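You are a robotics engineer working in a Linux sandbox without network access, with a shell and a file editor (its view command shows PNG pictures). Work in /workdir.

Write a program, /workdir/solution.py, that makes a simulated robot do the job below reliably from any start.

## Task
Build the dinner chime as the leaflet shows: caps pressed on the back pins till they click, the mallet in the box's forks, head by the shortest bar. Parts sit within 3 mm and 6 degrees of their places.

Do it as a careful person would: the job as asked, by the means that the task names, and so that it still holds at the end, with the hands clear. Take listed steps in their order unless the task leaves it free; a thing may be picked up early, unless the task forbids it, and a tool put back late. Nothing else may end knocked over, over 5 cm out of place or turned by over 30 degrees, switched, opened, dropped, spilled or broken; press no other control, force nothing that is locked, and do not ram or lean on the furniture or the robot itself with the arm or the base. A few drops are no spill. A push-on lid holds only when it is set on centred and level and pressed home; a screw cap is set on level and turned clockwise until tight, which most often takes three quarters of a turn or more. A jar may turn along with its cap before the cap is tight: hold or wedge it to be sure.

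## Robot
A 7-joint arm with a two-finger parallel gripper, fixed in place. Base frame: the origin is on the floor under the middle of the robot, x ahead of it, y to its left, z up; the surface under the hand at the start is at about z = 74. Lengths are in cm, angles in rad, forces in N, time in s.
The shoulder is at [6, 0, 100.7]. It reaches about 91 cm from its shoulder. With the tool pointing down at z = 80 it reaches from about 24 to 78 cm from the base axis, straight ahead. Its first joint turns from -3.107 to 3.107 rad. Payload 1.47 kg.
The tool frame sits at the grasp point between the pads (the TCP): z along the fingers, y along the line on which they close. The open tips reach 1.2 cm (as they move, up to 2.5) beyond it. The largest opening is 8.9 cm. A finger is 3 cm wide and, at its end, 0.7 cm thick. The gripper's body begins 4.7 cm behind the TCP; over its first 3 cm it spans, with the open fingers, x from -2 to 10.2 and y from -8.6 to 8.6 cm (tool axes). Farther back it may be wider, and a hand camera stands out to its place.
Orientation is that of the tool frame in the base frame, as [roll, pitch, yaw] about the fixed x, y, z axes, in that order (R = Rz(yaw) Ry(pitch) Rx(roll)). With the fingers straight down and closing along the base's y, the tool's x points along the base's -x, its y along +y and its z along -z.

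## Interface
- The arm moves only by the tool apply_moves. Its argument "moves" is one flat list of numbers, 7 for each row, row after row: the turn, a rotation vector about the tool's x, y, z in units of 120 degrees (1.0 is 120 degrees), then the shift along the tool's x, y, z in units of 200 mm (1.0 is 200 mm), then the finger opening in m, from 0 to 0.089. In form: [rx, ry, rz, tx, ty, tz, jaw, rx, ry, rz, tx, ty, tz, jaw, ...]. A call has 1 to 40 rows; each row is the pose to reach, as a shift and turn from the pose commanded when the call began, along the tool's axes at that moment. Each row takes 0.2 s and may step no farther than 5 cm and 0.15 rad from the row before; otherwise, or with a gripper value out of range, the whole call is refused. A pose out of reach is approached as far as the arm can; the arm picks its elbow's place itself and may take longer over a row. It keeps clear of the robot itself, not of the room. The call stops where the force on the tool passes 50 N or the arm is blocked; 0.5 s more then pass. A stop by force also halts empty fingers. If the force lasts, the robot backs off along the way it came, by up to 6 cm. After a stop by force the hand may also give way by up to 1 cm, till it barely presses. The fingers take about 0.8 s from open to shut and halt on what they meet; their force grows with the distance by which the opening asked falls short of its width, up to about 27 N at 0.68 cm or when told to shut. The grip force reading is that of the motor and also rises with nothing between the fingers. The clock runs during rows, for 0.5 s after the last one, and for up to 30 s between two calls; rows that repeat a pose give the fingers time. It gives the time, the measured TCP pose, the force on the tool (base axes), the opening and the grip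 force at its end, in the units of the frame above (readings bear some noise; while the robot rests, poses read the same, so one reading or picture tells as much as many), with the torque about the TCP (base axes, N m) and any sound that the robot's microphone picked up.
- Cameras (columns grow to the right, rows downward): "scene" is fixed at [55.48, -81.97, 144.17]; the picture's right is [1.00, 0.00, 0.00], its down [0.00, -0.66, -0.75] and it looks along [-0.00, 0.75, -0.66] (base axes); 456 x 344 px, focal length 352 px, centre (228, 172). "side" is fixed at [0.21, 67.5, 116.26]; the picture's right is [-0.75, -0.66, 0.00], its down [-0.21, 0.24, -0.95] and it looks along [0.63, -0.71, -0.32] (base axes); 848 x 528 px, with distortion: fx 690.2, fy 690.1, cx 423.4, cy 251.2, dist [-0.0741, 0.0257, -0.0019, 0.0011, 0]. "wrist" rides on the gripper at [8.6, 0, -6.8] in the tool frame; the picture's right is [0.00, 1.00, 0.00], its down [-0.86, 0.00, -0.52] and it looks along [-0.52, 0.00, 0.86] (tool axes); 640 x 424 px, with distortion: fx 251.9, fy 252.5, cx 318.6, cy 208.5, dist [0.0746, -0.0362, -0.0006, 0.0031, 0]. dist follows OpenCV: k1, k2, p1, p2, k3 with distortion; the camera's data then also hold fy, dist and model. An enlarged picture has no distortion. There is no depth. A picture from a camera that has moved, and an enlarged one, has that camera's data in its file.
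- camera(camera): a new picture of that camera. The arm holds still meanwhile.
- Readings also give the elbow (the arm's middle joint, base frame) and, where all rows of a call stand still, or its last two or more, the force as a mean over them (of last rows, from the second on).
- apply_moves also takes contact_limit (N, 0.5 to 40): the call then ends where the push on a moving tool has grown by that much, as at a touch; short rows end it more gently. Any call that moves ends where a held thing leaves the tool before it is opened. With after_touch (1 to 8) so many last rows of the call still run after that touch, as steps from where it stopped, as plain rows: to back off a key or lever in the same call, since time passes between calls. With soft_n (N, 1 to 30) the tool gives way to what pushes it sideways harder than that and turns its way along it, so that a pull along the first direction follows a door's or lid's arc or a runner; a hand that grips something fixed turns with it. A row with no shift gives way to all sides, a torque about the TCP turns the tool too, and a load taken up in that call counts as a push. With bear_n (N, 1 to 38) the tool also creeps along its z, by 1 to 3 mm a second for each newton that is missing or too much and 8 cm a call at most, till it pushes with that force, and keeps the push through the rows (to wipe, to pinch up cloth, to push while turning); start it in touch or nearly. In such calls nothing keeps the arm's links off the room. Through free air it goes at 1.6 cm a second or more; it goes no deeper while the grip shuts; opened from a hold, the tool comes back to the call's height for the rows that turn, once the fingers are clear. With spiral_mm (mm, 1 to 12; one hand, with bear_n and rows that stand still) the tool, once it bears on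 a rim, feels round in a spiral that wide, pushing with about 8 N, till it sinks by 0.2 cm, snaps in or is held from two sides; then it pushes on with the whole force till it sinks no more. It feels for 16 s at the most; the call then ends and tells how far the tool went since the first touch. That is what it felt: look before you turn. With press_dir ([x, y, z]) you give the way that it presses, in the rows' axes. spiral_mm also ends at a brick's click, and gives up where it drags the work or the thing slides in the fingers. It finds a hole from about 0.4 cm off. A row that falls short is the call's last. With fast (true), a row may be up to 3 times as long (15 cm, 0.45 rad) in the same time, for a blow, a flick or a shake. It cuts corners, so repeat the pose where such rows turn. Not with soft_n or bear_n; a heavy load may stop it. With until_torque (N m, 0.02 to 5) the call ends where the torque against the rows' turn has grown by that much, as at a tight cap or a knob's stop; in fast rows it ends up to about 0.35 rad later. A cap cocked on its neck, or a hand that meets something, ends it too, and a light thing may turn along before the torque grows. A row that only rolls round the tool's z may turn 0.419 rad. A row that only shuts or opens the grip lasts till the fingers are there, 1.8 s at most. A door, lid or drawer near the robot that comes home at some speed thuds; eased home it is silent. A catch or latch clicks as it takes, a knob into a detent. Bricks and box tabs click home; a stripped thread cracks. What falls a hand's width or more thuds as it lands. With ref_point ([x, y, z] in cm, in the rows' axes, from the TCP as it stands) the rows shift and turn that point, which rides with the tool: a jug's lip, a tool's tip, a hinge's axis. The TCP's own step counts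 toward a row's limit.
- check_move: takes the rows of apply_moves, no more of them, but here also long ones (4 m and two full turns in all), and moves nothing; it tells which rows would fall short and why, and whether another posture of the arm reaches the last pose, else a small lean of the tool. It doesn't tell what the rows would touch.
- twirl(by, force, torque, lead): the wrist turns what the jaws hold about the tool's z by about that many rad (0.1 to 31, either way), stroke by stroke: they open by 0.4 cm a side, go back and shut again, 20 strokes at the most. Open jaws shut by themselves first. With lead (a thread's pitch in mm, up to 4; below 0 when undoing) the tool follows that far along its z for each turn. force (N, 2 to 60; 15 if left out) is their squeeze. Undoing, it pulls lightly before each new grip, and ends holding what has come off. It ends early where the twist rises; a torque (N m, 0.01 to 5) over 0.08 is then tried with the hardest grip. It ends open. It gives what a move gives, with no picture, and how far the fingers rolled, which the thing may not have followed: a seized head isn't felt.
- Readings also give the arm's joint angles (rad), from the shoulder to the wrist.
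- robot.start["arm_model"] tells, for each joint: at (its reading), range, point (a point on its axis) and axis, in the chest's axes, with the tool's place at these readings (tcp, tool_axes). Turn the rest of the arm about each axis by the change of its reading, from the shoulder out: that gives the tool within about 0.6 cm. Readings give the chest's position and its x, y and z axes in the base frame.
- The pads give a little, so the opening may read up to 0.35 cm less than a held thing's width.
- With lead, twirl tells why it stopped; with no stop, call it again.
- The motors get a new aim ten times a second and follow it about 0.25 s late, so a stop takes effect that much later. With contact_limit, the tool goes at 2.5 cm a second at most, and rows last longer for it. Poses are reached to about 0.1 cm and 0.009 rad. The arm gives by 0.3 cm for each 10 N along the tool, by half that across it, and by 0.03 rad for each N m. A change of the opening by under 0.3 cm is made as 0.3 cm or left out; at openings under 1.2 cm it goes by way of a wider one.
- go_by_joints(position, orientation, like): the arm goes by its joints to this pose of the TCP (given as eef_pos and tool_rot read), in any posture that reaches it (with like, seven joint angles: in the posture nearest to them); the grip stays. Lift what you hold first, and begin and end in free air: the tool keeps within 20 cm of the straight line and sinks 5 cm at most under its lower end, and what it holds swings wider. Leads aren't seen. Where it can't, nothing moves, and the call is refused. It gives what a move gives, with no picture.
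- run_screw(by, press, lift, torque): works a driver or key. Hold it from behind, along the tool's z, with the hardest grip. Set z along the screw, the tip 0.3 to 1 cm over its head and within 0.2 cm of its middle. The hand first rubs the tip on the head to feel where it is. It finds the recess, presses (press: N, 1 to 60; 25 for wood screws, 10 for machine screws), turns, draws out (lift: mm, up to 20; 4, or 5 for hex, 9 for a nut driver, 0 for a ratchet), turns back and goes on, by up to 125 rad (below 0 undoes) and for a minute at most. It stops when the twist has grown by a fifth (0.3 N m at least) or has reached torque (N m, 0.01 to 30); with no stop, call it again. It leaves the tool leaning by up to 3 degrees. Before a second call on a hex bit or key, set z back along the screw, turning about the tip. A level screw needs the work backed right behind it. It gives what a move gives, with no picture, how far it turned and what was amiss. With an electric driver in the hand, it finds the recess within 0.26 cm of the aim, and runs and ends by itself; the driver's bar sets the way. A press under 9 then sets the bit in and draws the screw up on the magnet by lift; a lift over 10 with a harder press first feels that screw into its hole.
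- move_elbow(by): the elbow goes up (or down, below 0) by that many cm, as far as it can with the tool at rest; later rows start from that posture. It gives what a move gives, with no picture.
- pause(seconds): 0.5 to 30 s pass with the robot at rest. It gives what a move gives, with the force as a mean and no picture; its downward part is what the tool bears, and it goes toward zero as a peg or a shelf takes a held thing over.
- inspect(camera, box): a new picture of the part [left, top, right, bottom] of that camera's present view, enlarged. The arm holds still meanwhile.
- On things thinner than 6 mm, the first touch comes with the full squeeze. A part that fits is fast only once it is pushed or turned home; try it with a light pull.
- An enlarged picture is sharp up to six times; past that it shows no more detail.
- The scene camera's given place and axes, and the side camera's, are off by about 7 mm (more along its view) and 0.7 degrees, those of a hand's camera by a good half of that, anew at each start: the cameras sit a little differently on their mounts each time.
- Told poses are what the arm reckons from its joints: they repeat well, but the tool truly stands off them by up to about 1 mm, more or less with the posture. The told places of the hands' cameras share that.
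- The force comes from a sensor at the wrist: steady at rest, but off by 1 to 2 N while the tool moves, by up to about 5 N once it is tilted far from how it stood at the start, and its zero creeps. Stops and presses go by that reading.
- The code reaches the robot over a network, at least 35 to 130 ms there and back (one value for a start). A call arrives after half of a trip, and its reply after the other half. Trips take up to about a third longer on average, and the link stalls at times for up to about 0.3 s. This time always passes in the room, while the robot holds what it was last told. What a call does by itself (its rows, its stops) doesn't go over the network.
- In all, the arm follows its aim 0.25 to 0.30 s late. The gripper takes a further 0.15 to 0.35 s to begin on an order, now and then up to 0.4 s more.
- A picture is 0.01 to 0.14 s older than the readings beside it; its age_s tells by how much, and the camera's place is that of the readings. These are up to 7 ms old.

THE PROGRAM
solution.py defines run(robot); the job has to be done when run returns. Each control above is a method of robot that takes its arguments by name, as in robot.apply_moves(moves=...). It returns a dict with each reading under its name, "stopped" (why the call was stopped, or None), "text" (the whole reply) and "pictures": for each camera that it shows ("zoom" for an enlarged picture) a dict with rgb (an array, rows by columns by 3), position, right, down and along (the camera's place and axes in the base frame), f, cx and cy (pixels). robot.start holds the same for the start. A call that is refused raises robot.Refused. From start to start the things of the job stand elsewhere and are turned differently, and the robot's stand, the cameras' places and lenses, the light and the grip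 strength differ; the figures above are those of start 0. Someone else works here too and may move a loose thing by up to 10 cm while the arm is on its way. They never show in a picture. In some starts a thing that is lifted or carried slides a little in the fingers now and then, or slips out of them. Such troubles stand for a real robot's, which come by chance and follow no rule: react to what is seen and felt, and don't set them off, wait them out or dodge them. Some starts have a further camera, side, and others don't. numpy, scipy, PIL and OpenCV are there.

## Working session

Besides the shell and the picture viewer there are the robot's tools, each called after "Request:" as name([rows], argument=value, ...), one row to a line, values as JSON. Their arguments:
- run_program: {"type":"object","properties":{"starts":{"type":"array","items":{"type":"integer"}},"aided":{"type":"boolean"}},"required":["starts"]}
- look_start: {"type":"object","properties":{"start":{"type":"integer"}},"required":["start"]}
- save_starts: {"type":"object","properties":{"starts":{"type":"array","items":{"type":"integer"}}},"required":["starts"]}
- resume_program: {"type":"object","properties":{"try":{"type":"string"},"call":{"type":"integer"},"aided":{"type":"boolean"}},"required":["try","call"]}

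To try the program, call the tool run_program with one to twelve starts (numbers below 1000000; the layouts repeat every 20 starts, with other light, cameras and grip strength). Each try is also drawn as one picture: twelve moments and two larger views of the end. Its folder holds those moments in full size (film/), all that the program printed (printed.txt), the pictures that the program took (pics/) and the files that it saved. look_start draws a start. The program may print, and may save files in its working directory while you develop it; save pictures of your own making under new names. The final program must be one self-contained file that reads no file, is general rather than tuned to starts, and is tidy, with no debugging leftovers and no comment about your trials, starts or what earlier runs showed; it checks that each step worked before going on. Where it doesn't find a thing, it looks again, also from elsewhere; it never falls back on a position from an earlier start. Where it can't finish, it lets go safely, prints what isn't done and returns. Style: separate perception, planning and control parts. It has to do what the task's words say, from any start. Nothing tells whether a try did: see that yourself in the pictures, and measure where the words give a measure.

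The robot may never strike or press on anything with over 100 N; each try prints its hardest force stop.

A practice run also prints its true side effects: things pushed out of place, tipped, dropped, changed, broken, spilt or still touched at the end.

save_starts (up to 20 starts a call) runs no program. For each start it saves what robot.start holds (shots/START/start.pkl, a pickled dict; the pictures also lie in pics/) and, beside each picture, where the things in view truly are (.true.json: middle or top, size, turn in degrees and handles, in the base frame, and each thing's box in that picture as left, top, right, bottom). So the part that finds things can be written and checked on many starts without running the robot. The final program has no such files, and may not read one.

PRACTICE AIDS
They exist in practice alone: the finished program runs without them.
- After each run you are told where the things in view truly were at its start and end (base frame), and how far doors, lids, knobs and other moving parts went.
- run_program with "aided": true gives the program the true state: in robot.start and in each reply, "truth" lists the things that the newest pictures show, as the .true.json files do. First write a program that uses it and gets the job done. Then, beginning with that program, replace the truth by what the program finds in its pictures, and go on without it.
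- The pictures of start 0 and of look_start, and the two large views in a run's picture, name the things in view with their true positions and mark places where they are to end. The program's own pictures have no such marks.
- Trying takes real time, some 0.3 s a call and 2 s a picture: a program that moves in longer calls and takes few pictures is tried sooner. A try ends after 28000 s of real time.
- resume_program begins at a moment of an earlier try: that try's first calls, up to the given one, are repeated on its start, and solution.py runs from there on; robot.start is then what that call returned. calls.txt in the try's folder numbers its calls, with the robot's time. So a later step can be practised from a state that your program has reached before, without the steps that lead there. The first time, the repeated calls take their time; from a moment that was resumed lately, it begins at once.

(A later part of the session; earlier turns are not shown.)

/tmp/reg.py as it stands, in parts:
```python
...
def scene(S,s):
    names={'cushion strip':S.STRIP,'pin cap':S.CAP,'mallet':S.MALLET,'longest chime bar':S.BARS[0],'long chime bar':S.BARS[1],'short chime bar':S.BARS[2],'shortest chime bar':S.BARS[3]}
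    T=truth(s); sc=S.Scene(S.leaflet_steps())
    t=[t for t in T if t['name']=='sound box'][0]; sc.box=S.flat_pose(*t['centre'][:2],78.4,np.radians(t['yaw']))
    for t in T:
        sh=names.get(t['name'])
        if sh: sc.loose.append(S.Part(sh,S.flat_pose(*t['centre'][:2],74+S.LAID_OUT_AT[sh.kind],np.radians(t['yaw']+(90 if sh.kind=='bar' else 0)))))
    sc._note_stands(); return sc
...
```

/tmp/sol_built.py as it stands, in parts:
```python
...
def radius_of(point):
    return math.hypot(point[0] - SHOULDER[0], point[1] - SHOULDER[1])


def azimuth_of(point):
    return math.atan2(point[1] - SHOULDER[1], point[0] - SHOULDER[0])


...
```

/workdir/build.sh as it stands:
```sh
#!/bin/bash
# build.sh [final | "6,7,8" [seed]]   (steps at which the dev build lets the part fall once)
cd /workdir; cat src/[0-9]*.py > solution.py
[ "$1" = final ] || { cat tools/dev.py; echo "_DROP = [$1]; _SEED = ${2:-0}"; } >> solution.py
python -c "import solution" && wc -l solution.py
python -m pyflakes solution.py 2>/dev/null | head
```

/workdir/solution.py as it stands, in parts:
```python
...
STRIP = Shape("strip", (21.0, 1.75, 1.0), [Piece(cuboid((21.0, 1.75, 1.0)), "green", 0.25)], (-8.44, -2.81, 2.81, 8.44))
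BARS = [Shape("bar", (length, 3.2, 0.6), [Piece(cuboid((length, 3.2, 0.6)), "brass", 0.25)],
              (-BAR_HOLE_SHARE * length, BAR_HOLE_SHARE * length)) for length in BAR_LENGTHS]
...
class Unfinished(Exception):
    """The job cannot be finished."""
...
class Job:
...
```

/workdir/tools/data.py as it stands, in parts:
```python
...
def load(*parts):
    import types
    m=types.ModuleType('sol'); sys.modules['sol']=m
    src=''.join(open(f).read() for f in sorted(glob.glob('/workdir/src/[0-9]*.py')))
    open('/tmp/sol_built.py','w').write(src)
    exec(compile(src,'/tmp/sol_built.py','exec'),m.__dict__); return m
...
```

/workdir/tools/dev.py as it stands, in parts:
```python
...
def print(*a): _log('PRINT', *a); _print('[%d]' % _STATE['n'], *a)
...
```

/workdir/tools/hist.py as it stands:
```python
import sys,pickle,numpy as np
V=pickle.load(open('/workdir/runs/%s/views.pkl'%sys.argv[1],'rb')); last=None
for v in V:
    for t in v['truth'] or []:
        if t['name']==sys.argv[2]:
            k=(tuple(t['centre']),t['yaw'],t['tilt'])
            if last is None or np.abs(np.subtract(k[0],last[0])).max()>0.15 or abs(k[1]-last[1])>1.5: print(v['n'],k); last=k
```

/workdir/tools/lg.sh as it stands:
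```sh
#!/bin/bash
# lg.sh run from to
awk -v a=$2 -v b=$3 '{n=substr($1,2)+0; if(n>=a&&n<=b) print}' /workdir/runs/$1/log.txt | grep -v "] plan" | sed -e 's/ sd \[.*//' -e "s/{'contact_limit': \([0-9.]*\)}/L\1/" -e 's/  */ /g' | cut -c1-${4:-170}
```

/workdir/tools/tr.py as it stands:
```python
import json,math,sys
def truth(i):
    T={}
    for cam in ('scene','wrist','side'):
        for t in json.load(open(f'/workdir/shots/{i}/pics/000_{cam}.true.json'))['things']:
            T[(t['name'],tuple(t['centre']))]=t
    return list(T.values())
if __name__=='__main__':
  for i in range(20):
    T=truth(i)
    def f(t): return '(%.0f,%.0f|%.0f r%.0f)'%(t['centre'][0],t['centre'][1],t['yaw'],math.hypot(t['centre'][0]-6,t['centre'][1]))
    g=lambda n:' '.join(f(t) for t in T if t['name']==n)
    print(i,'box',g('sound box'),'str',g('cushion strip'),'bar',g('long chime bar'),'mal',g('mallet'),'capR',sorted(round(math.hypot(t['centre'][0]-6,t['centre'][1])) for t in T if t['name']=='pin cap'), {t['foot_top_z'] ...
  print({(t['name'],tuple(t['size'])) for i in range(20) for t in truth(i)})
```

Request:
run_program(starts=[125,122,126,134], aided=true)

```text
start 125: the program ran to its end; ended at 612 s after 396 calls; force stops 0; side effects: none; picture: runs/026_start125/film.png
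truly, at the start (base frame, cm): sound box middle [66.9, -9.3, 77.5], turned 3.0 degrees; cushion strip middle [40.1, -21.2, 74.5], turned 111.0 degrees; cushion strip middle [74.6, -26.9, 74.5], turned 0.0 degrees; longest chime bar middle [52.2, 18.1, 75.7], turned -104.0 degrees; long chime bar middle [55.0, 29.0, 75.7], turned -104.0 degrees; short chime bar middle [50.9, 12.7, 75.7], turned -104.0 degrees; shortest chime bar middle [53.6, 23.5, 75.7], turned -104.0 degrees; mallet middle [53.8, -43.6, 76.5], turned 7.0 degrees; pin cap middle [59.1, -31.2, 74.8], turned -69.0 degrees; pin cap middle [54.0, -36.1, 74.8], turned -66.0 degrees; pin cap middle [59.5, -38.3, 74.8], turned -87.0 degrees; pin cap middle [73.9, -39.8, 74.8], turned -107.0 degrees; bar rest middle [52.9, 20.8, 74.7], turned -104.0 degrees
truly, at the end (base frame, cm): sound box middle [67.0, -9.3, 77.5], turned 3.0 degrees; cushion strip middle [66.7, -3.4, 78.9], turned 177.0 degrees; cushion strip middle [67.1, -12.3, 78.9], turned 8.0 degrees; longest chime bar middle [58.6, -8.3, 79.7], turned -177.0 degrees; long chime bar middle [64.2, -8.0, 79.7], turned -177.0 degrees; short chime bar middle [69.8, -7.7, 79.7], turned -177.0 degrees; shortest chime bar middle [75.3, -7.5, 79.7], turned 2.0 degrees; mallet middle [67.5, -20.2, 80.3], turned 3.0 degrees; pin cap middle [63.9, -3.3, 81.0], turned -40.0 degrees; pin cap middle [58.3, -3.0, 81.0], turned -118.0 degrees; pin cap middle [69.5, -3.6, 81.0], turned -57.0 degrees; pin cap middle [75.1, -3.9, 81.0], turned -63.0 degrees; leaflet middle [93.3, -2.3, 87.3], turned -89.0 degrees; bar rest middle [52.9, 20.8, 74.7], turned -104.0 degrees; mallet holder middle [53.5, -43.7, 75.6], turned 8.0 degrees
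[48] front cushion strip: a strip slipped out of the fingers
[180] cap of the longest bar: a cap slipped out of the fingers
[305] cap of the shortest bar: a cap slipped out of the fingers
[354] mallet: a mallet slipped out of the fingers
[396] The dinner chime is built.
t 612 calls 396 done 11

start 122: the program ran to its end; ended at 745 s after 470 calls; force stops 0; side effects: none; picture: runs/026_start122/film.png
truly, at the start (base frame, cm): sound box middle [52.3, -40.4, 77.5], turned -144.0 degrees; cushion strip middle [41.8, -71.9, 74.5], turned -135.0 degrees; cushion strip middle [33.3, -57.7, 74.5], turned -47.0 degrees; longest chime bar middle [71.2, -20.4, 75.7], turned -141.0 degrees; long chime bar middle [79.9, -13.3, 75.7], turned -141.0 degrees; short chime bar middle [66.9, -23.9, 75.7], turned -141.0 degrees; shortest chime bar middle [75.5, -16.8, 75.7], turned -141.0 degrees; mallet middle [27.6, -67.0, 76.5], turned -55.0 degrees; pin cap middle [24.1, -33.1, 74.8], turned -16.0 degrees; pin cap middle [28.7, -37.0, 74.8], turned -161.0 degrees; pin cap middle [34.5, -65.6, 74.8], turned 96.0 degrees; pin cap middle [42.1, -57.5, 74.8], turned 74.0 degrees
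truly, at the end (base frame, cm): sound box middle [52.3, -40.4, 77.5], turned -144.0 degrees; cushion strip middle [50.6, -38.0, 78.9], turned 41.0 degrees; cushion strip middle [55.8, -45.2, 78.9], turned 30.0 degrees; longest chime bar middle [60.0, -36.7, 79.7], turned -145.0 degrees; long chime bar middle [55.5, -39.9, 79.7], turned -144.0 degrees; short chime bar middle [51.0, -43.2, 79.7], turned -144.0 degrees; shortest chime bar middle [46.4, -46.5, 79.7], turned -144.0 degrees; mallet middle [45.9, -31.6, 80.3], turned -144.0 degrees; pin cap middle [48.4, -49.4, 81.0], turned -113.0 degrees; pin cap middle [53.3, -46.6, 81.0], turned -143.0 degrees; pin cap middle [58.2, -43.8, 81.0], turned 123.0 degrees; pin cap middle [63.0, -40.9, 81.0], turned -120.0 degrees; leaflet middle [69.1, -66.2, 87.3], turned -126.0 degrees; bar rest middle [73.4, -18.6, 74.7], turned -141.0 degrees; mallet holder middle [27.4, -66.7, 75.6], turned -54.0 degrees
[81] front cushion strip: a strip slipped out of the fingers
[227] cap of the longest bar: a cap slipped out of the fingers
[356] cap of the shortest bar: a cap slipped out of the fingers
[437] mallet: a mallet slipped out of the fingers
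[470] The dinner chime is built.
t 744 calls 470 done 11

start 126: the program ran to its end; ended at 538 s after 352 calls; force stops 0; side effects: none; picture: runs/026_start126/film.png
truly, at the start (base frame, cm): sound box middle [61.7, -8.9, 77.5], turned -88.0 degrees; cushion strip middle [61.6, -25.2, 74.5], turned 0.0 degrees; cushion strip middle [51.3, -30.5, 74.5], turned -7.0 degrees; longest chime bar middle [54.6, 18.7, 75.7], turned -123.0 degrees; long chime bar middle [60.7, 28.0, 75.7], turned -123.0 degrees; short chime bar middle [51.5, 14.0, 75.7], turned -123.0 degrees; shortest chime bar middle [57.7, 23.3, 75.7], turned -123.0 degrees; mallet middle [67.7, -47.5, 76.5], turned -16.0 degrees; pin cap middle [56.1, -41.0, 74.8], turned -108.0 degrees; pin cap middle [57.6, -37.1, 74.8], turned -30.0 degrees; pin cap middle [71.5, -30.7, 74.8], turned -94.0 degrees; pin cap middle [81.0, -26.5, 74.8], turned -87.0 degrees; bar rest middle [56.1, 21.0, 74.7], turned -123.0 degrees
truly, at the end (base frame, cm): sound box middle [56.2, -8.7, 77.5], turned -88.0 degrees; cushion strip middle [53.3, -8.7, 78.9], turned 98.0 degrees; cushion strip middle [62.1, -8.5, 78.9], turned -94.0 degrees; longest chime bar middle [57.4, -0.2, 79.7], turned -88.0 degrees; long chime bar middle [57.6, -5.8, 79.7], turned -88.0 degrees; short chime bar middle [57.8, -11.4, 79.7], turned -88.0 degrees; shortest chime bar middle [58.1, -17.0, 79.7], turned -88.0 degrees; mallet middle [45.4, -9.1, 80.3], turned -88.0 degrees; pin cap middle [61.9, -11.3, 81.0], turned -89.0 degrees; pin cap middle [62.6, -0.1, 81.0], turned 58.0 degrees; pin cap middle [62.3, -5.7, 81.0], turned -74.0 degrees; pin cap middle [61.6, -16.9, 81.0], turned -88.0 degrees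; bar rest middle [56.1, 21.0, 74.7], turned -123.0 degrees; leaflet middle [89.7, -1.0, 87.3], turned -90.0 degrees
[52] front cushion strip: a strip slipped out of the fingers
[172] cap of the longest bar: a cap slipped out of the fingers
[271] cap of the shortest bar: a cap slipped out of the fingers
[319] mallet: a mallet slipped out of the fingers
[352] The dinner chime is built.
t 537 calls 352 done 11

start 134: the program ran to its end; ended at 663 s after 421 calls; force stops 0; side effects: none; picture: runs/026_start134/film.png
truly, at the start (base frame, cm): sound box middle [54.2, -46.0, 77.5], turned -136.0 degrees; cushion strip middle [37.2, -29.9, 74.5], turned -123.0 degrees; cushion strip middle [28.1, -53.1, 74.5], turned -17.0 degrees; longest chime bar middle [68.9, -22.0, 75.7], turned -124.0 degrees; long chime bar middle [75.1, -12.6, 75.7], turned -124.0 degrees; short chime bar middle [65.8, -26.6, 75.7], turned -124.0 degrees; shortest chime bar middle [72.0, -17.3, 75.7], turned -124.0 degrees; mallet middle [17.2, -70.3, 76.5], turned -30.0 degrees; pin cap middle [24.2, -61.5, 74.8], turned -124.0 degrees; pin cap middle [37.7, -62.8, 74.8], turned -163.0 degrees; pin cap middle [26.8, -65.0, 74.8], turned -105.0 degrees; pin cap middle [40.9, -71.7, 74.8], turned -103.0 degrees; bar rest middle [70.4, -19.6, 74.7], turned -124.0 degrees
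truly, at the end (base frame, cm): sound box middle [54.2, -46.0, 77.5], turned -135.0 degrees; cushion strip middle [58.4, -50.2, 78.9], turned 39.0 degrees; cushion strip middle [52.2, -43.9, 78.9], turned 50.0 degrees; longest chime bar middle [61.2, -41.2, 79.7], turned -136.0 degrees; long chime bar middle [57.3, -45.1, 79.7], turned -136.0 degrees; short chime bar middle [53.3, -49.0, 79.7], turned -136.0 degrees; shortest chime bar middle [49.3, -52.9, 79.7], turned -135.0 degrees; mallet middle [46.5, -38.3, 80.3], turned -136.0 degrees; pin cap middle [60.5, -48.5, 81.0], turned -91.0 degrees; pin cap middle [64.9, -44.9, 81.0], turned -6.0 degrees; pin cap middle [56.2, -52.0, 81.0], turned -71.0 degrees; pin cap middle [51.8, -55.5, 81.0], turned -86.0 degrees; leaflet middle [72.7, -67.7, 87.3], turned -141.0 degrees; bar rest middle [70.4, -19.6, 74.7], turned -124.0 degrees
[51] front cushion strip: a strip slipped out of the fingers
[171] cap of the longest bar: a cap slipped out of the fingers
[329] cap of the shortest bar: a cap slipped out of the fingers
[379] mallet: a mallet slipped out of the fingers
[421] The dinner chime is built.
t 663 calls 421 done 11
```

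```bash
cd /workdir && python tools/chk.py 026; python tools/story.py 026_start125 40 130 | cut -c1-170 | head -70; cat tools/chk.py
```

```text
026_start122 0.03 0.06 0.07 0.08 0.10 0.08 0.07 0.07 0.08 0.16 [-0.08  0.04 -0.02]
026_start125 0.01 0.10 0.10 0.09 0.09 0.13 0.03 0.04 0.08 0.11 [-0.09  0.01 -0.02]
026_start126 0.03 0.11 0.06 0.04 0.04 0.08 0.06 0.04 0.05 0.01 [-0.05  0.11 -0.02]
026_start134 0.06 0.05 0.05 0.05 0.06 0.07 0.03 0.06 0.05 0.03 [ 0.07  0.03 -0.02]
seat45 
46 FORCED DROP 0 
48 PRINT front cushion strip: a strip slipped out of the fingers 
48 ===== front cushion strip table_z 74.03 ex 
60 fit(73.80 -26.02 74.71 t0 s0.96) T[73.7 -26.0 74.5] t0 y4.0 P(c0.8 l8 t26) take60 seat68 T! confirm77 
78 ===== longest bar table_z 74.03 P(c0.1 l-0 t-35) take78 seat86 T! confirm95 
96 ===== long bar table_z 74.03 P(c0.1 l-0 t-45) take96 seat104 T! confirm113 
114 ===== short bar table_z 74.03 P(c0.1 l0 t-30) take130
"""End state of aided runs: each part's offset from its seat, from the newest truth."""
import sys; sys.path.insert(0,'/workdir/tools')
from data import *
import os
S=load(); np.set_printoptions(precision=2,suppress=True,linewidth=170)
for d in sorted(glob.glob('/workdir/runs/'+sys.argv[1]+'*')):
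    P=pickle.load(open(d+'/views.pkl','rb')); T=P[-1]['truth']
    if not T: continue
    b=[t for t in T if t['name']=='sound box']
    if not b: continue
    b=b[0]; yaw=np.clip(np.degrees(S.yaw_of(P[-1]['box'])),b['yaw']-.5,b['yaw']+.5); B=S.flat_pose(*b['centre'][:2],78.4,np.radians(yaw)); o=[]
    for st in S.leaflet_steps():
        c=[t for t in T if st.shape.kind in t['name'].split()[-1]]
        if not c: o.append('?'); continue
        t=min(c,key=lambda t:np.linalg.norm(np.array(t['centre'])-S.apply(B,st.seat[:3,3])))
        e=S.apply(S.inverse(B),t['centre'])-st.seat[:3,3]
        o.append(str(e) if st.shape.kind=='mallet' else '%.2f'%np.linalg.norm(e)+('t%d'%t['tilt'] if t['tilt']>1 else ''))
    print(os.path.basename(d),' '.join(o))
```

```bash
cd /workdir && python tools/story.py 025_start125 30 110 | cut -c1-200 | head; sed -n 44,56p runs/025_start125/calls.txt | cut -c1-120; ./build.sh
```

```text
T! confirm36 
37 ===== front cushion strip table_z 74.03 P(c1.2 l15 t21) take37 seat45 
46 FORCED DROP 0 
48 PRINT front cushion strip: a strip slipped out of the fingers 
48 ===== front cushion strip table_z 74.03 ex 
60 fit(59.29 -3.03 79.08 t2 s0.00) T[66.7 -3.4 78.9] t0 y177.0 ex 
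78 fit(72.06 -22.57 75.12 t90 s0.74) T[72.0 -22.6 74.9] t90 y3.0 nudge78 ex 
90 fit(72.12 -22.54 75.17 t90 s0.73) T[72.0 -22.6 74.9] t90 y3.0 nudge90 ex 
102 fit(72.08 -22.54 75.15 t90 s0.74) T[72.0 -22.6 74.9] t90 y3.0 nudge102 ex
44 82.4 s apply_moves
45 84.2 s apply_moves
46 85.7 s apply_moves
47 87.2 s apply_moves
48 89.6 s apply_moves
49 91.5 s apply_moves
50 91.6 s camera
51 93.4 s apply_moves
52 93.5 s camera
53 95.4 s apply_moves
54 95.6 s camera
55 98.7 s apply_moves
56 98.8 s camera
2313 solution.py
```

```bash
cd /workdir && cat >> solution.py <<'EOF'
_sv = Job.survey
def _sv2(job):
    _sv(job); job.scene.done.append(job.scene.wanted[0]); job.scene.loose = [p for p in job.scene.loose if p.shape is not STRIP]
    job.mislaid.append((STRIP, np.array([72.0, -22.0, 76.0])))
Job.survey = _sv2
_bd = Job.place
def _pl(job, step):
    if step.shape in BARS: raise Unfinished('enough')
    return _bd(job, step)
Job.place = _pl
EOF
```

```text
(no output)
```

Request:
resume_program(try="025_start125", call=48, aided=true)

```text
start 125: the program ran to its end; ended at 308 s after 126 calls; force stops 0; side effects: none; picture: runs/027_start125/film.png
truly, at the start (base frame, cm): sound box middle [66.9, -9.3, 77.5], turned 3.0 degrees; cushion strip middle [40.1, -21.2, 74.5], turned 111.0 degrees; cushion strip middle [74.6, -26.9, 74.5], turned 0.0 degrees; longest chime bar middle [52.2, 18.1, 75.7], turned -104.0 degrees; long chime bar middle [55.0, 29.0, 75.7], turned -104.0 degrees; short chime bar middle [50.9, 12.7, 75.7], turned -104.0 degrees; shortest chime bar middle [53.6, 23.5, 75.7], turned -104.0 degrees; mallet middle [53.8, -43.6, 76.5], turned 7.0 degrees; pin cap middle [59.1, -31.2, 74.8], turned -69.0 degrees; pin cap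 middle [54.0, -36.1, 74.8], turned -66.0 degrees; pin cap middle [59.5, -38.3, 74.8], turned -87.0 degrees; pin cap middle [73.9, -39.8, 74.8], turned -107.0 degrees; bar rest middle [52.9, 20.8, 74.7], turned -104.0 degrees
truly, at the end (base frame, cm): sound box middle [66.9, -9.3, 77.5], turned 3.0 degrees; cushion strip middle [66.7, -3.4, 78.9], turned 177.0 degrees; cushion strip middle [67.1, -12.3, 78.9], turned 8.0 degrees; longest chime bar middle [52.2, 18.1, 75.7], turned -104.0 degrees; long chime bar middle [55.0, 29.0, 75.7], turned -104.0 degrees; short chime bar middle [50.9, 12.7, 75.7], turned -104.0 degrees; shortest chime bar middle [53.6, 23.5, 75.7], turned -104.0 degrees; mallet middle [53.8, -43.6, 76.5], turned 7.0 degrees; pin cap middle [59.1, -31.2, 74.8], turned -69.0 degrees; pin cap middle [54.0, -36.1, 74.8], turned -66.0 degrees; pin cap middle [59.5, -38.3, 74.8], turned -87.0 degrees; pin cap middle [73.9, -39.8, 74.8], turned -107.0 degrees; leaflet middle [94.5, -2.0, 87.3], turned -86.0 degrees; mallet holder middle [53.5, -43.7, 75.6], turned 7.0 degrees; bar rest middle [52.9, 20.8, 74.7], turned -104.0 degrees
[125] Not done (enough): longest bar, long bar, short bar, shortest bar, cap of the longest bar, cap of the long bar, cap of the short bar, cap of the shortest bar, mallet
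t 308 calls 126 done 2
```

```bash
cd /workdir && python tools/story.py 027_start125 0 130 | cut -c1-250; tools/lg.sh 027_start125 28 44 190 | grep -v "^.*plan" | head -50
```

```text
T! 
17 ===== front cushion strip table_z 74.04 ex 
30 fit(72.07 -22.57 75.17 t90 s0.75) T[72.0 -22.6 74.9] t90 y3.0 nudge30 T! empty ex 
49 fit(75.93 -22.52 75.10 t90 s0.92) T[75.9 -22.5 74.9] t90 y2.0 P(c4.6 l30 t18) take49 empty put_down57 T! ex 
78 fit(46.42 -15.85 74.91 t90 s0.98) T[46.3 -15.8 74.9] t90 y-95.0 P(c0.1 l-0 t-71) take78 empty put_down86 T! ex 
107 fit(45.68 -15.81 74.58 t0 s1.00) T[45.6 -15.7 74.5] t0 y-89.0 P(c0.1 l-0 t-64) take107 seat115 T! confirm124 
125 PRINT Not done (enough): longest bar, long bar, short bar, shortest ba
[29 138s] apply 6 [57.96, -29.87, 89.04] F [0.0, -0.2, -0.2] o 8.83 g 0.1 J 0.1 2.0 0.1 0.4 -0.2 e127 
[30 138s] lumps [(array([ 68.03, -23.05, 75.96]), 213)]
[30 138s] anyhow (72.07 -22.57 75.17|90.0 -0.1 3.2) tilt 90 sup 0.75 seen 0.67 err 0.39
[30 138s] TRUE cushion strip [72.0, -22.6, 74.9] tilt 90 yaw 3.0
[30 138s] -- nudge
[31 151s] apply 12 [60.55, -23.97, 87.01] F [-0.3, -0.3, 0.3] o 0.0 g 23.0 J -0.2 1.6 0.1 1.0 1.0 e124 
[32 151s] follow strip (72.08 -22.49 74.92|-0.0 -0.0 0.1) <0.01 0.08 0.01|-0.0 -0.0 0.1> sup 0.98 seen 1.00 err 0.23
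[33 157s] apply 25 L4.0 [60.49, -23.94, 77.49] F [0.1, -0.3, 0.6] o 0.0 g 22.9 J -0.1 1.7 0.1 0.8 1.0 e121 stopped in row 25: TOUCH
[34 158s] apply 1 [60.46, -23.94, 77.58] F [0.1, -0.5, -0.1] o 0.0 g 22.5 J -0.1 1.7 0.1 0.8 1.0 e121 
[35 161s] apply 11 L5.0 [64.77, -23.61, 77.63] F [-0.5, -0.4, -0.2] o 0.0 g 22.3 J -0.1 1.5 0.1 0.9 1.1 e118 
[36 162s] apply 3 L5.0 [63.98, -23.69, 78.11] F [0.2, -0.4, 0.1] o 0.0 g 23.1 J -0.1 1.5 0.1 0.9 1.1 e119 
[36 162s] -- examine strip [ 72.08 -22.49 74.92]
[37 163s] apply 4 [63.96, -23.61, 87.05] F [0.2, 0.0, 0.1] o 0.0 g 22.6 J -0.1 1.5 0.1 1.1 1.1 e122 
[38 166s] apply 12 [64.11, -29.33, 87.85] F [0.1, -0.3, -0.2] o 8.88 g 0.0 J 0.2 1.9 0.0 0.4 -0.2 e125 
[40 168s] apply 6 [57.23, -17.39, 88.18] F [0.2, -0.4, 0.2] o 8.88 g 0.0 J 0.1 2.3 -0.1 0.3 0.0 e129 
[42 170s] apply 6 [69.88, -12.22, 87.87] F [-0.1, -0.5, -0.1] o 8.88 g 0.1 J 0.1 1.9 -0.2 0.4 0.3 e125 
[43 170s] fit_box box (66.97 -9.40 78.50|-0.0 0.0 2.6) <-0.02 0.00 0.06|-0.0 0.0 -0.1> sup 1.00 seen 0.64 err 0.47
[43 170s] lumps [(array([ 80.65, -22.42, 75.6 ]), 428)]
[44 172s] apply 4 [78.08, -12.24, 88.43] F [-0.1, -0.6, 0.0] o 8.88 g 0.1 J 0.1 1.5 -0.2 0.5 0.3 e120 
```

View /workdir/runs/027_start125/film.png

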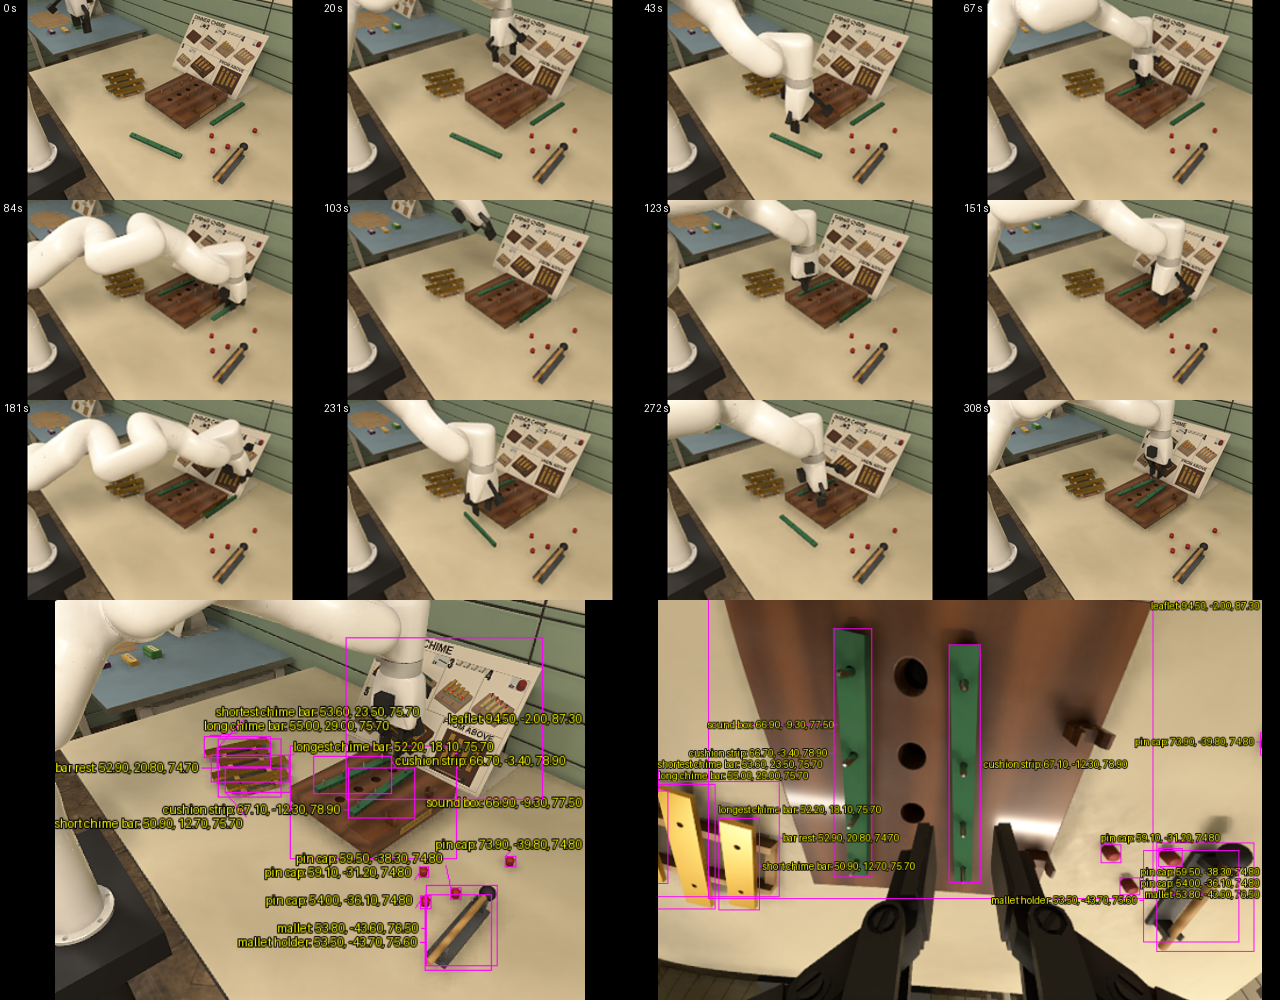

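```bash
cd /workdir && python tools/hist.py 026_start125 leaflet; python tools/hist.py 027_start125 leaflet; for r in runs/02[3-6]_*; do echo $r $(python tools/hist.py $(basename $r) leaflet | wc -l); done
```

```text
11 ((93.2, -2.3, 87.3), -89.0, 0)
10 ((93.4, -2.3, 87.3), -89.0, 0)
39 ((94.5, -2.0, 87.3), -86.0, 0)
runs/023_start100 1
runs/023_start102 1
runs/023_start107 1
runs/023_start135 1
runs/024_start132 1
runs/024_start133 1
runs/024_start134 1
runs/024_start136 1
runs/024_start137 1
runs/024_start138 1
runs/024_start139 1
runs/024_start141 1
runs/024_start146 1
runs/024_start155 1
runs/024_start159 1
runs/024_start160 1
runs/025_start123 1
runs/025_start125 2
runs/025_start128 1
runs/025_start131 2
runs/025_start133 1
runs/025_start139 1
runs/026_start122 1
runs/026_start125 1
runs/026_start126 1
runs/026_start134 1
```

```bash
cd /workdir && python tools/hist.py 025_start125 leaflet; python tools/hist.py 025_start131 leaflet; tools/lg.sh 027_start125 36 42 190; tools/lg.sh 025_start131 0 1000 190 | grep -n "force\|met" | head
```

```text
11 ((93.2, -2.3, 87.3), -89.0, 0)
50 ((93.4, -2.3, 87.3), -89.0, 0)
11 ((89.4, -5.1, 87.3), -92.0, 0)
67 ((88.1, 2.6, 87.3), -99.0, 0)
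[36 162s] apply 3 L5.0 [63.98, -23.69, 78.11] F [0.2, -0.4, 0.1] o 0.0 g 23.1 J -0.1 1.5 0.1 0.9 1.1 e119 
[36 162s] -- examine strip [ 72.08 -22.49 74.92]
[37 163s] apply 4 [63.96, -23.61, 87.05] F [0.2, 0.0, 0.1] o 0.0 g 22.6 J -0.1 1.5 0.1 1.1 1.1 e122 
[38 166s] apply 12 [64.11, -29.33, 87.85] F [0.1, -0.3, -0.2] o 8.88 g 0.0 J 0.2 1.9 0.0 0.4 -0.2 e125 
[40 168s] apply 6 [57.23, -17.39, 88.18] F [0.2, -0.4, 0.2] o 8.88 g 0.0 J 0.1 2.3 -0.1 0.3 0.0 e129 
[42 170s] apply 6 [69.88, -12.22, 87.87] F [-0.1, -0.5, -0.1] o 8.88 g 0.1 J 0.1 1.9 -0.2 0.4 0.3 e125 
```

```bash
cd /workdir && cat tools/hist.py; cat > /tmp/lf.py <<'EOF'
import sys; sys.path.insert(0,'/workdir/tools')
from data import *
import os
S=load(); np.set_printoptions(precision=1,suppress=True,linewidth=170)
seen={}
for d in sorted(glob.glob('/workdir/runs/0*')):
    if not os.path.exists(d+'/views.pkl'): continue
    s=int(d.split('start')[1])%20
    if s in seen: continue
    try: P=pickle.load(open(d+'/views.pkl','rb'))
    except Exception: continue
    for p in P:
        L=[t for t in (p.get('truth') or []) if t['name']=='leaflet']
        if L: seen[s]=L[0]; break
for s in sorted(seen):
    t=seen[s]; b=[x for x in truth(s) if x['name']=='sound box'][0]
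    c=np.array(t['centre']); bc=np.array(b['centre'])
    print(s,c,t['yaw'],t['size'],t.get('tilt'),'r %.1f az %.0f | box r %.1f az %.0f yaw %.0f | d %.1f'%(S.radius_of(c),np.degrees(S.azimuth_of(c)),S.radius_of(bc),np.degrees(S.azimuth_of(bc)),b['yaw'],np.linalg.norm((c-bc)[:2])))
print(seen[5])
EOF
python /tmp/lf.py
python - <<'EOF'
import pickle
for run in ('027_start125','025_start131'):
    P=pickle.load(open('/workdir/runs/%s/views.pkl'%run,'rb'))
    for p in P:
        if p['n']<(45 if '027' in run else 72):
            L=[t for t in (p.get('truth') or []) if t['name'] in('leaflet','sound box')]
            print(run,p['n'],p['tool'][:3,3].round(1),[(t['centre'][:2],t['yaw']) for t in L])
EOF
```

```text
import sys,pickle,numpy as np
V=pickle.load(open('/workdir/runs/%s/views.pkl'%sys.argv[1],'rb')); last=None
for v in V:
    for t in v['truth'] or []:
        if t['name']==sys.argv[2]:
            k=(tuple(t['centre']),t['yaw'],t['tilt'])
            if last is None or np.abs(np.subtract(k[0],last[0])).max()>0.15 or abs(k[1]-last[1])>1.5: print(v['n'],k); last=k
0 [ 94.4 -19.2  87.3] -83.0 [42.0, 19.3, 26.5] 0 r 90.5 az -12 | box r 58.4 az -4 yaw -90 | d 33.9
1 [93.1 -5.1 87.3] -83.0 [42.0, 19.3, 26.5] 0 r 87.2 az -3 | box r 60.0 az -5 yaw -85 | d 27.3
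2 [ 69.1 -66.2  87.3] -126.0 [42.0, 19.3, 26.5] 0 r 91.5 az -46 | box r 61.4 az -41 yaw -144 | d 30.8
3 [95.3 -5.2 87.3] -96.0 [42.0, 19.3, 26.5] 0 r 89.5 az -3 | box r 59.0 az -6 yaw 17 | d 30.7
4 [ 68.8 -67.7  87.3] -130.0 [42.0, 19.3, 26.5] 0 r 92.3 az -47 | box r 66.3 az -45 yaw -138 | d 26.3
5 [93.2 -2.3 87.3] -89.0 [42.0, 19.3, 26.5] 0 r 87.2 az -2 | box r 61.6 az -9 yaw 3 | d 27.2
6 [89.7 -1.  87.3] -90.0 [42.0, 19.3, 26.5] 0 r 83.7 az -1 | box r 56.4 az -9 yaw -88 | d 29.1
7 [95.  20.2 87.3] -95.0 [42.0, 19.3, 26.5] 0 r 91.3 az 13 | box r 60.9 az 6 yaw -176 | d 31.6
8 [ 74.5 -63.7  87.3] -133.0 [42.0, 19.3, 26.5] 0 r 93.5 az -43 | box r 64.6 az -44 yaw -118 | d 29.1
9 [90.6 10.7 87.3] -95.0 [42.0, 19.3, 26.5] 0 r 85.3 az 7 | box r 58.1 az 3 yaw -88 | d 27.7
10 [ 92.7 -15.1  87.3] -93.0 [42.0, 19.3, 26.5] 0 r 88.0 az -10 | box r 59.2 az -4 yaw -89 | d 29.6
11 [89.4 -5.1 87.3] -92.0 [42.0, 19.3, 26.5] 0 r 83.6 az -3 | box r 54.3 az -7 yaw -169 | d 29.5
12 [94.4  0.3 87.3] -92.0 [42.0, 19.3, 26.5] 0 r 88.4 az 0 | box r 56.9 az -11 yaw -106 | d 34.6
13 [93.1 -0.6 87.3] -91.0 [42.0, 19.3, 26.5] 0 r 87.1 az -0 | box r 62.3 az -5 yaw -84 | d 25.6
14 [ 72.7 -67.7  87.3] -141.0 [42.0, 19.3, 26.5] 0 r 95.0 az -45 | box r 66.6 az -44 yaw -136 | d 28.5
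15 [91.8  0.9 87.3] -86.0 [42.0, 19.3, 26.5] 0 r 85.8 az 1 | box r 55.9 az -12 yaw -90 | d 33.4
16 [90.5 -5.1 87.3] -91.0 [42.0, 19.3, 26.5] 0 r 84.7 az -3 | box r 52.7 az -6 yaw -88 | d 32.0
17 [93.7 -8.2 87.3] -87.0 [42.0, 19.3, 26.5] 0 r 88.1 az -5 | box r 60.0 az -4 yaw 94 | d 28.2
18 [91.4 -7.1 87.3] -88.0 [42.0, 19.3, 26.5] 0 r 85.7 az -5 | box r 55.0 az -5 yaw -90 | d 30.7
19 [ 71.8 -68.5  87.3] -134.0 [42.0, 19.3, 26.5] 0 r 95.0 az -46 | box r 62.0 az -44 yaw -137 | d 33.2
{'name': 'leaflet', 'centre': [93.2, -2.3, 87.3], 'size': [42.0, 19.3, 26.5], 'yaw': -89.0, 'tilt': 0, 'foot_top_z': [74.0, 100.5]}
027_start125 2 [ 54.9  17.6 112.2] [([66.9, -9.3], 3.0)]
027_start125 4 [ 55.  -17.8 111.9] [([66.9, -9.3], 3.0)]
027_start125 6 [ 31.9 -44.9 112. ] [([66.9, -9.3], 3.0)]
027_start125 8 [ 55.1  -8.1 109. ] [([66.9, -9.3], 3.0)]
027_start125 10 [67.1 -6.7 95.8] [([66.9, -9.3], 3.0), ([93.4, -2.3], -89.0)]
027_start125 12 [60.5 -8.9 94.7] [([66.9, -9.3], 3.0), ([93.4, -2.3], -89.0)]
027_start125 14 [67.1 -9.8 96.1] [([66.9, -9.3], 3.0), ([93.4, -2.3], -89.0)]
027_start125 16 [55.5 -8.4 87. ] [([66.9, -9.3], 3.0), ([93.4, -2.3], -89.0)]
027_start125 20 [ 64.  -28.9  88.8] [([66.9, -9.3], 3.0), ([93.4, -2.3], -89.0)]
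027_start125 22 [ 57.2 -17.   89.2] [([66.9, -9.3], 3.0), ([93.4, -2.3], -89.0)]
027_start125 24 [ 69.8 -11.8  88.8] [([66.9, -9.3], 3.0), ([93.4, -2.3], -89.0)]
027_start125 26 [ 64.6 -13.1  89.2] [([66.9, -9.3], 3.0), ([93.4, -2.3], -89.0)]
027_start125 28 [ 51.  -17.5  89.1] [([66.9, -9.3], 3.0), ([93.4, -2.3], -89.0)]
027_start125 30 [ 58.  -29.9  89.1] [([66.9, -9.3], 3.0), ([93.4, -2.3], -89.0)]
027_start125 32 [ 60.6 -23.9  87. ] [([66.9, -9.3], 3.0), ([93.4, -2.3], -89.0)]
027_start125 39 [ 64.1 -29.3  87.8] [([66.9, -9.3], 3.0), ([94.5, -2.0], -86.0)]
027_start125 41 [ 57.2 -17.4  88.2] [([66.9, -9.3], 3.0), ([94.5, -2.0], -86.0)]
027_start125 43 [ 69.9 -12.2  87.9] [([66.9, -9.3], 3.0), ([94.5, -2.0], -86.0)]
025_start131 3 [ 54.9  17.8 112. ] [([59.9, -6.3], -169.0)]
025_start131 5 [ 54.8 -17.9 111.9] [([59.9, -6.3], -169.0)]
025_start131 7 [ 32. -45. 112.] [([59.9, -6.3], -169.0)]
025_start131 9 [ 47.8  -5.1 109. ] [([59.9, -6.3], -169.0)]
025_start131 11 [60.  -3.9 95.8] [([59.9, -6.3], -169.0), ([89.4, -5.1], -92.0)]
025_start131 13 [53.5 -5.9 94.7] [([59.9, -6.3], -169.0), ([89.4, -5.1], -92.0)]
025_start131 15 [60.  -6.8 96. ] [([59.9, -6.3], -169.0), ([89.4, -5.1], -92.0)]
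025_start131 17 [ 48.9 -10.   86.9] [([59.9, -6.3], -169.0), ([89.4, -5.1], -92.0)]
025_start131 21 [ 63.  -25.6  86.9] [([59.9, -6.3], -169.0), ([89.4, -5.1], -92.0)]
025_start131 23 [ 62.8 -25.5  79.4] [([59.9, -6.3], -169.0), ([89.4, -5.1], -92.0)]
025_start131 30 [ 62.9 -11.9  87. ] [([59.9, -6.3], -169.0), ([89.4, -5.1], -92.0)]
025_start131 32 [ 62.9 -12.   84.3] [([59.9, -6.3], -169.0), ([89.4, -5.1], -92.0)]
025_start131 37 [ 62.9 -11.9  86.9] [([59.9, -6.3], -169.0), ([89.4, -5.1], -92.0)]
025_start131 39 [ 72.2 -31.8  86.9] [([59.9, -6.3], -169.0), ([89.4, -5.1], -92.0)]
025_start131 41 [ 72.1 -31.9  79.8] [([59.9, -6.3], -169.0), ([89.4, -5.1], -92.0)]
025_start131 44 [ 61.3 -37.6  87.3] [([59.9, -6.3], -169.0), ([89.4, -5.1], -92.0)]
025_start131 46 [ 55.9 -24.8  87.7] [([59.9, -6.3], -169.0), ([89.4, -5.1], -92.0)]
025_start131 48 [ 69.2 -21.3  87.3] [([59.9, -6.3], -169.0), ([89.4, -5.1], -92.0)]
025_start131 50 [ 77.  -23.2  87.4] [([59.9, -6.3], -169.0), ([89.4, -5.1], -92.0)]
025_start131 52 [ 63.3 -26.8  87.4] [([59.9, -6.3], -169.0), ([89.4, -5.1], -92.0)]
025_start131 54 [ 69.4 -39.6  87.4] [([59.9, -6.3], -169.0), ([89.4, -5.1], -92.0)]
025_start131 56 [ 76.  -33.6  87. ] [([59.9, -6.3], -169.0), ([89.4, -5.1], -92.0)]
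025_start131 58 [ 76.  -33.6  79.8] [([59.9, -6.3], -169.0), ([89.4, -5.1], -92.0)]
025_start131 67 [ 60.6 -19.   89.6] [([59.9, -6.3], -169.0), ([88.1, 2.6], -99.0)]
025_start131 69 [51.4 -8.  89.5] [([59.9, -6.3], -169.0), ([88.1, 2.6], -99.0)]
025_start131 71 [63.8 -1.1 89.6] [([59.9, -6.3], -169.0), ([88.1, 2.6], -99.0)]
```

```bash
cd /workdir && tools/lg.sh 025_start131 54 68 200 | cut -c1-220; ls runs/025_start131; cat runs/025_start131/printed.txt | head -20; tools/lg.sh 027_start125 31 36 200
```

```text
[54 86s] lumps [(array([ 75.97, -33.6 , 75.04]), 814)]
[54 86s] anyhow (78.12 -33.68 74.54|-0.0 -0.1 -2.2) tilt 0 sup 0.99 seen 0.81 err 0.42
[54 86s] TRUE cushion strip [78.1, -33.6, 74.5] tilt 0 yaw -2.0
[54 86s] -- take
[55 90s] apply 6 [75.96, -33.55, 87.0] F [0.1, 0.2, -0.5] o 5.0 g 0.0 J -0.5 0.9 0.7 0.9 -0.7 e112 
[56 90s] update 56 c2(76.0 -38.5 q0.80) n 10
[56 90s] follow strip (78.10 -33.67 74.45|0.0 0.0 0.1) <-0.02 0.00 0.01|0.0 0.0 0.1> sup 0.84 seen 1.00 err 0.39
[57 94s] apply 17 L6.0 [76.0, -33.56, 79.79] F [-0.2, 0.2, 0.0] o 3.08 g 0.0 J -0.4 0.9 0.7 0.8 -0.8 e109 
[58 94s] update 58 n 10
[58 94s] follow strip (78.13 -33.64 74.48|0.0 0.0 -0.0) <0.03 0.03 0.03|0.0 0.0 -0.0> sup 0.98 seen 1.00 err 0.51
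[59 95s] apply 2 L6.0 [76.02, -33.53, 79.28] F [0.2, 0.2, -0.1] o 3.08 g 0.2 J -0.5 0.9 0.8 0.9 -0.8 e108 
[60 97s] apply 8 L4.0 [76.0, -33.65, 77.02] F [-0.1, 0.0, -0.3] o 3.08 g 0.1 J -0.5 0.9 0.8 0.8 -0.8 e107 
[61 98s] apply 1 [76.0, -33.65, 77.04] F [0.2, 0.5, 0.0] o 1.72 g 21.9 J -0.5 0.9 0.8 0.8 -0.8 e107 
[62 100s] apply 6 L10.0 [76.0, -33.62, 79.58] F [-0.1, 0.4, -0.8] o 1.72 g 21.6 J -0.5 1.0 0.8 0.8 -0.8 e109 
[62 100s] -- seat
[63 102s] apply 4 [75.93, -33.64, 86.92] F [0.1, 0.0, -0.7] o 1.72 g 21.7 J -0.5 0.9 0.7 1.0 -0.7 e111 
[63 102s] FORCED DROP 5
[64 104s] apply 9 [63.97, -11.11, 86.91] F [0.1, -0.3, -0.1] o 2.36 g 0.1 J -0.5 2.0 0.7 0.5 -0.9 e126 
[65 106s] apply 6 [64.01, -11.11, 86.92] F [-0.1, 0.0, -0.1] o 0.0 g 17.8 J -0.5 2.0 0.7 0.5 -0.9 e126 
[65 106s] PRINT front cushion strip: a strip slipped out of the fingers
[65 106s] ===== front cushion strip table_z 73.94
[65 106s] -- examine strip [ 66.11 -10.7 75.94]
[66 108s] apply 5 [60.65, -18.95, 89.61] F [-0.2, 0.2, -0.3] o 8.87 g 0.0 J -0.7 2.1 0.5 0.5 -0.5 e127 
[68 110s] apply 6 [51.41, -8.04, 89.45] F [0.0, 0.2, -0.2] o 8.87 g 0.0 J -0.8 2.5 -0.3 0.4 0.2 e130 
calls.txt
film
film.png
log.txt
pics
printed.txt
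solution.py
views.pkl
[65] front cushion strip: a strip slipped out of the fingers
[185] cap of the longest bar: a cap slipped out of the fingers
[328] cap of the shortest bar: a cap slipped out of the fingers
[411] mallet: a mallet slipped out of the fingers
[445] The dinner chime is built.
t 669 calls 445 done 11
[31 151s] apply 12 [60.55, -23.97, 87.01] F [-0.3, -0.3, 0.3] o 0.0 g 23.0 J -0.2 1.6 0.1 1.0 1.0 e124 
[32 151s] follow strip (72.08 -22.49 74.92|-0.0 -0.0 0.1) <0.01 0.08 0.01|-0.0 -0.0 0.1> sup 0.98 seen 1.00 err 0.23
[33 157s] apply 25 L4.0 [60.49, -23.94, 77.49] F [0.1, -0.3, 0.6] o 0.0 g 22.9 J -0.1 1.7 0.1 0.8 1.0 e121 stopped in row 25: TOUCH
[34 158s] apply 1 [60.46, -23.94, 77.58] F [0.1, -0.5, -0.1] o 0.0 g 22.5 J -0.1 1.7 0.1 0.8 1.0 e121 
[35 161s] apply 11 L5.0 [64.77, -23.61, 77.63] F [-0.5, -0.4, -0.2] o 0.0 g 22.3 J -0.1 1.5 0.1 0.9 1.1 e118 
[36 162s] apply 3 L5.0 [63.98, -23.69, 78.11] F [0.2, -0.4, 0.1] o 0.0 g 23.1 J -0.1 1.5 0.1 0.9 1.1 e119 
[36 162s] -- examine strip [ 72.08 -22.49 74.92]
```

View /workdir/runs/025_start131/film.png

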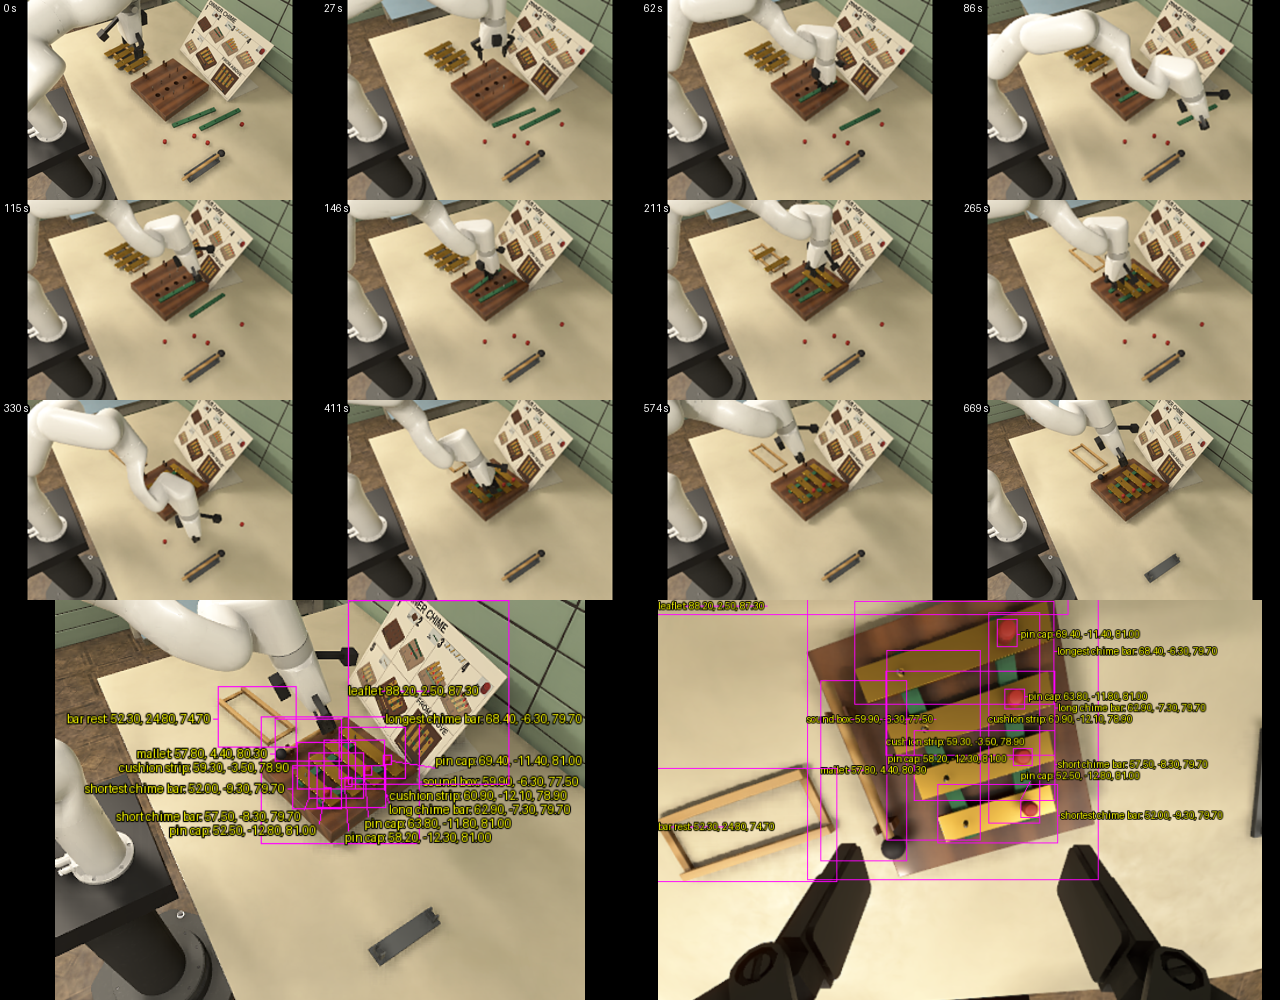

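```bash
cd /workdir && cat > tools/moved.py <<'EOF'
"""Things other than parts that moved during aided runs."""
import sys,pickle,glob,os,numpy as np
for d in sorted(glob.glob('/workdir/runs/'+sys.argv[1]+'*')):
    try: V=pickle.load(open(d+'/views.pkl','rb'))
    except Exception: continue
    for name in ('leaflet','bar rest','mallet holder','sound box'):
        last=None;o=[]
        for v in V:
            for t in v.get('truth') or []:
                if t['name']==name:
                    k=(np.array(t['centre']),t['yaw'])
                    if last is not None and (np.abs(k[0]-last[0]).max()>0.25 or abs(k[1]-last[1])>1.5): o.append('%d:%.1fcm %ddeg'%(v['n'],np.linalg.norm(k[0]-last[0]),k[1]-last[1])); last=k
                    if last is None: last=k
        if o: print(os.path.basename(d),name,o)
EOF
python tools/moved.py 0; cp solution.py /tmp/keep.py; cat > solution.py <<'EOF'
def run(robot):
    r = robot.camera(camera="scene")
    print([(t['name'], t['centre'], t['yaw']) for t in r['truth'] if t['name'] == 'leaflet'])
EOF
```

```text
008_start21 sound box ['18:5.6cm 0deg']
009_start47 sound box ['19:5.8cm 1deg']
009_start53 sound box ['15:8.8cm -1deg']
009_start55 sound box ['18:9.1cm -1deg']
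013_start46 sound box ['110:0.4cm -1deg', '130:0.6cm -1deg']
013_start62 sound box ['87:0.8cm 0deg']
016_start46 sound box ['17:6.0cm 0deg']
016_start49 sound box ['117:0.3cm 0deg']
018_start45 sound box ['215:10.8cm -9deg']
018_start46 leaflet ['168:0.3cm 1deg', '218:0.3cm 0deg', '293:0.5cm 1deg']
019_start100 sound box ['109:1.0cm -4deg']
019_start102 sound box ['129:0.4cm 0deg']
019_start107 sound box ['63:1.1cm -2deg', '76:0.9cm -1deg', '79:1.3cm -1deg']
020_start100 sound box ['322:2.1cm 6deg', '383:0.3cm 0deg', '831:0.3cm 0deg', '1341:0.7cm 2deg']
020_start107 sound box ['370:3.6cm 2deg', '454:1.1cm 0deg', '475:1.1cm 0deg']
020_start113 bar rest ['312:0.6cm -4deg', '498:33.9cm 183deg', '500:3.0cm -1deg', '512:27.2cm 81deg']
021_start120 sound box ['21:9.2cm 1deg']
021_start122 sound box ['21:5.4cm 1deg']
021_start124 sound box ['187:0.4cm -1deg']
022_start102 bar rest ['233:0.3cm 1deg']
022_start102 sound box ['498:0.3cm 0deg', '643:0.6cm -1deg']
022_start107 bar rest ['330:2.5cm 0deg', '389:5.0cm 3deg', '433:0.4cm 0deg', '498:0.4cm 0deg', '562:0.7cm 1deg']
022_start107 sound box ['21:6.8cm -1deg', '290:1.8cm 2deg', '330:5.0cm 349deg', '389:5.2cm -10deg', '433:1.0cm -2deg', '475:0.9cm 0deg', '498:1.1cm -1deg', '562:1.3cm -1deg']
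022_start135 sound box ['452:1.5cm 2deg']
023_start102 sound box ['285:0.9cm 0deg']
023_start107 sound box ['21:5.2cm 0deg']
023_start135 sound box ['323:0.8cm -2deg']
024_start134 sound box ['17:5.9cm 2deg']
025_start123 sound box ['17:4.6cm 0deg', '19:4.5cm 5deg']
025_start131 leaflet ['67:7.8cm -7deg']
026_start126 sound box ['21:5.5cm 0deg']
027_start125 leaflet ['39:1.1cm 3deg']
```

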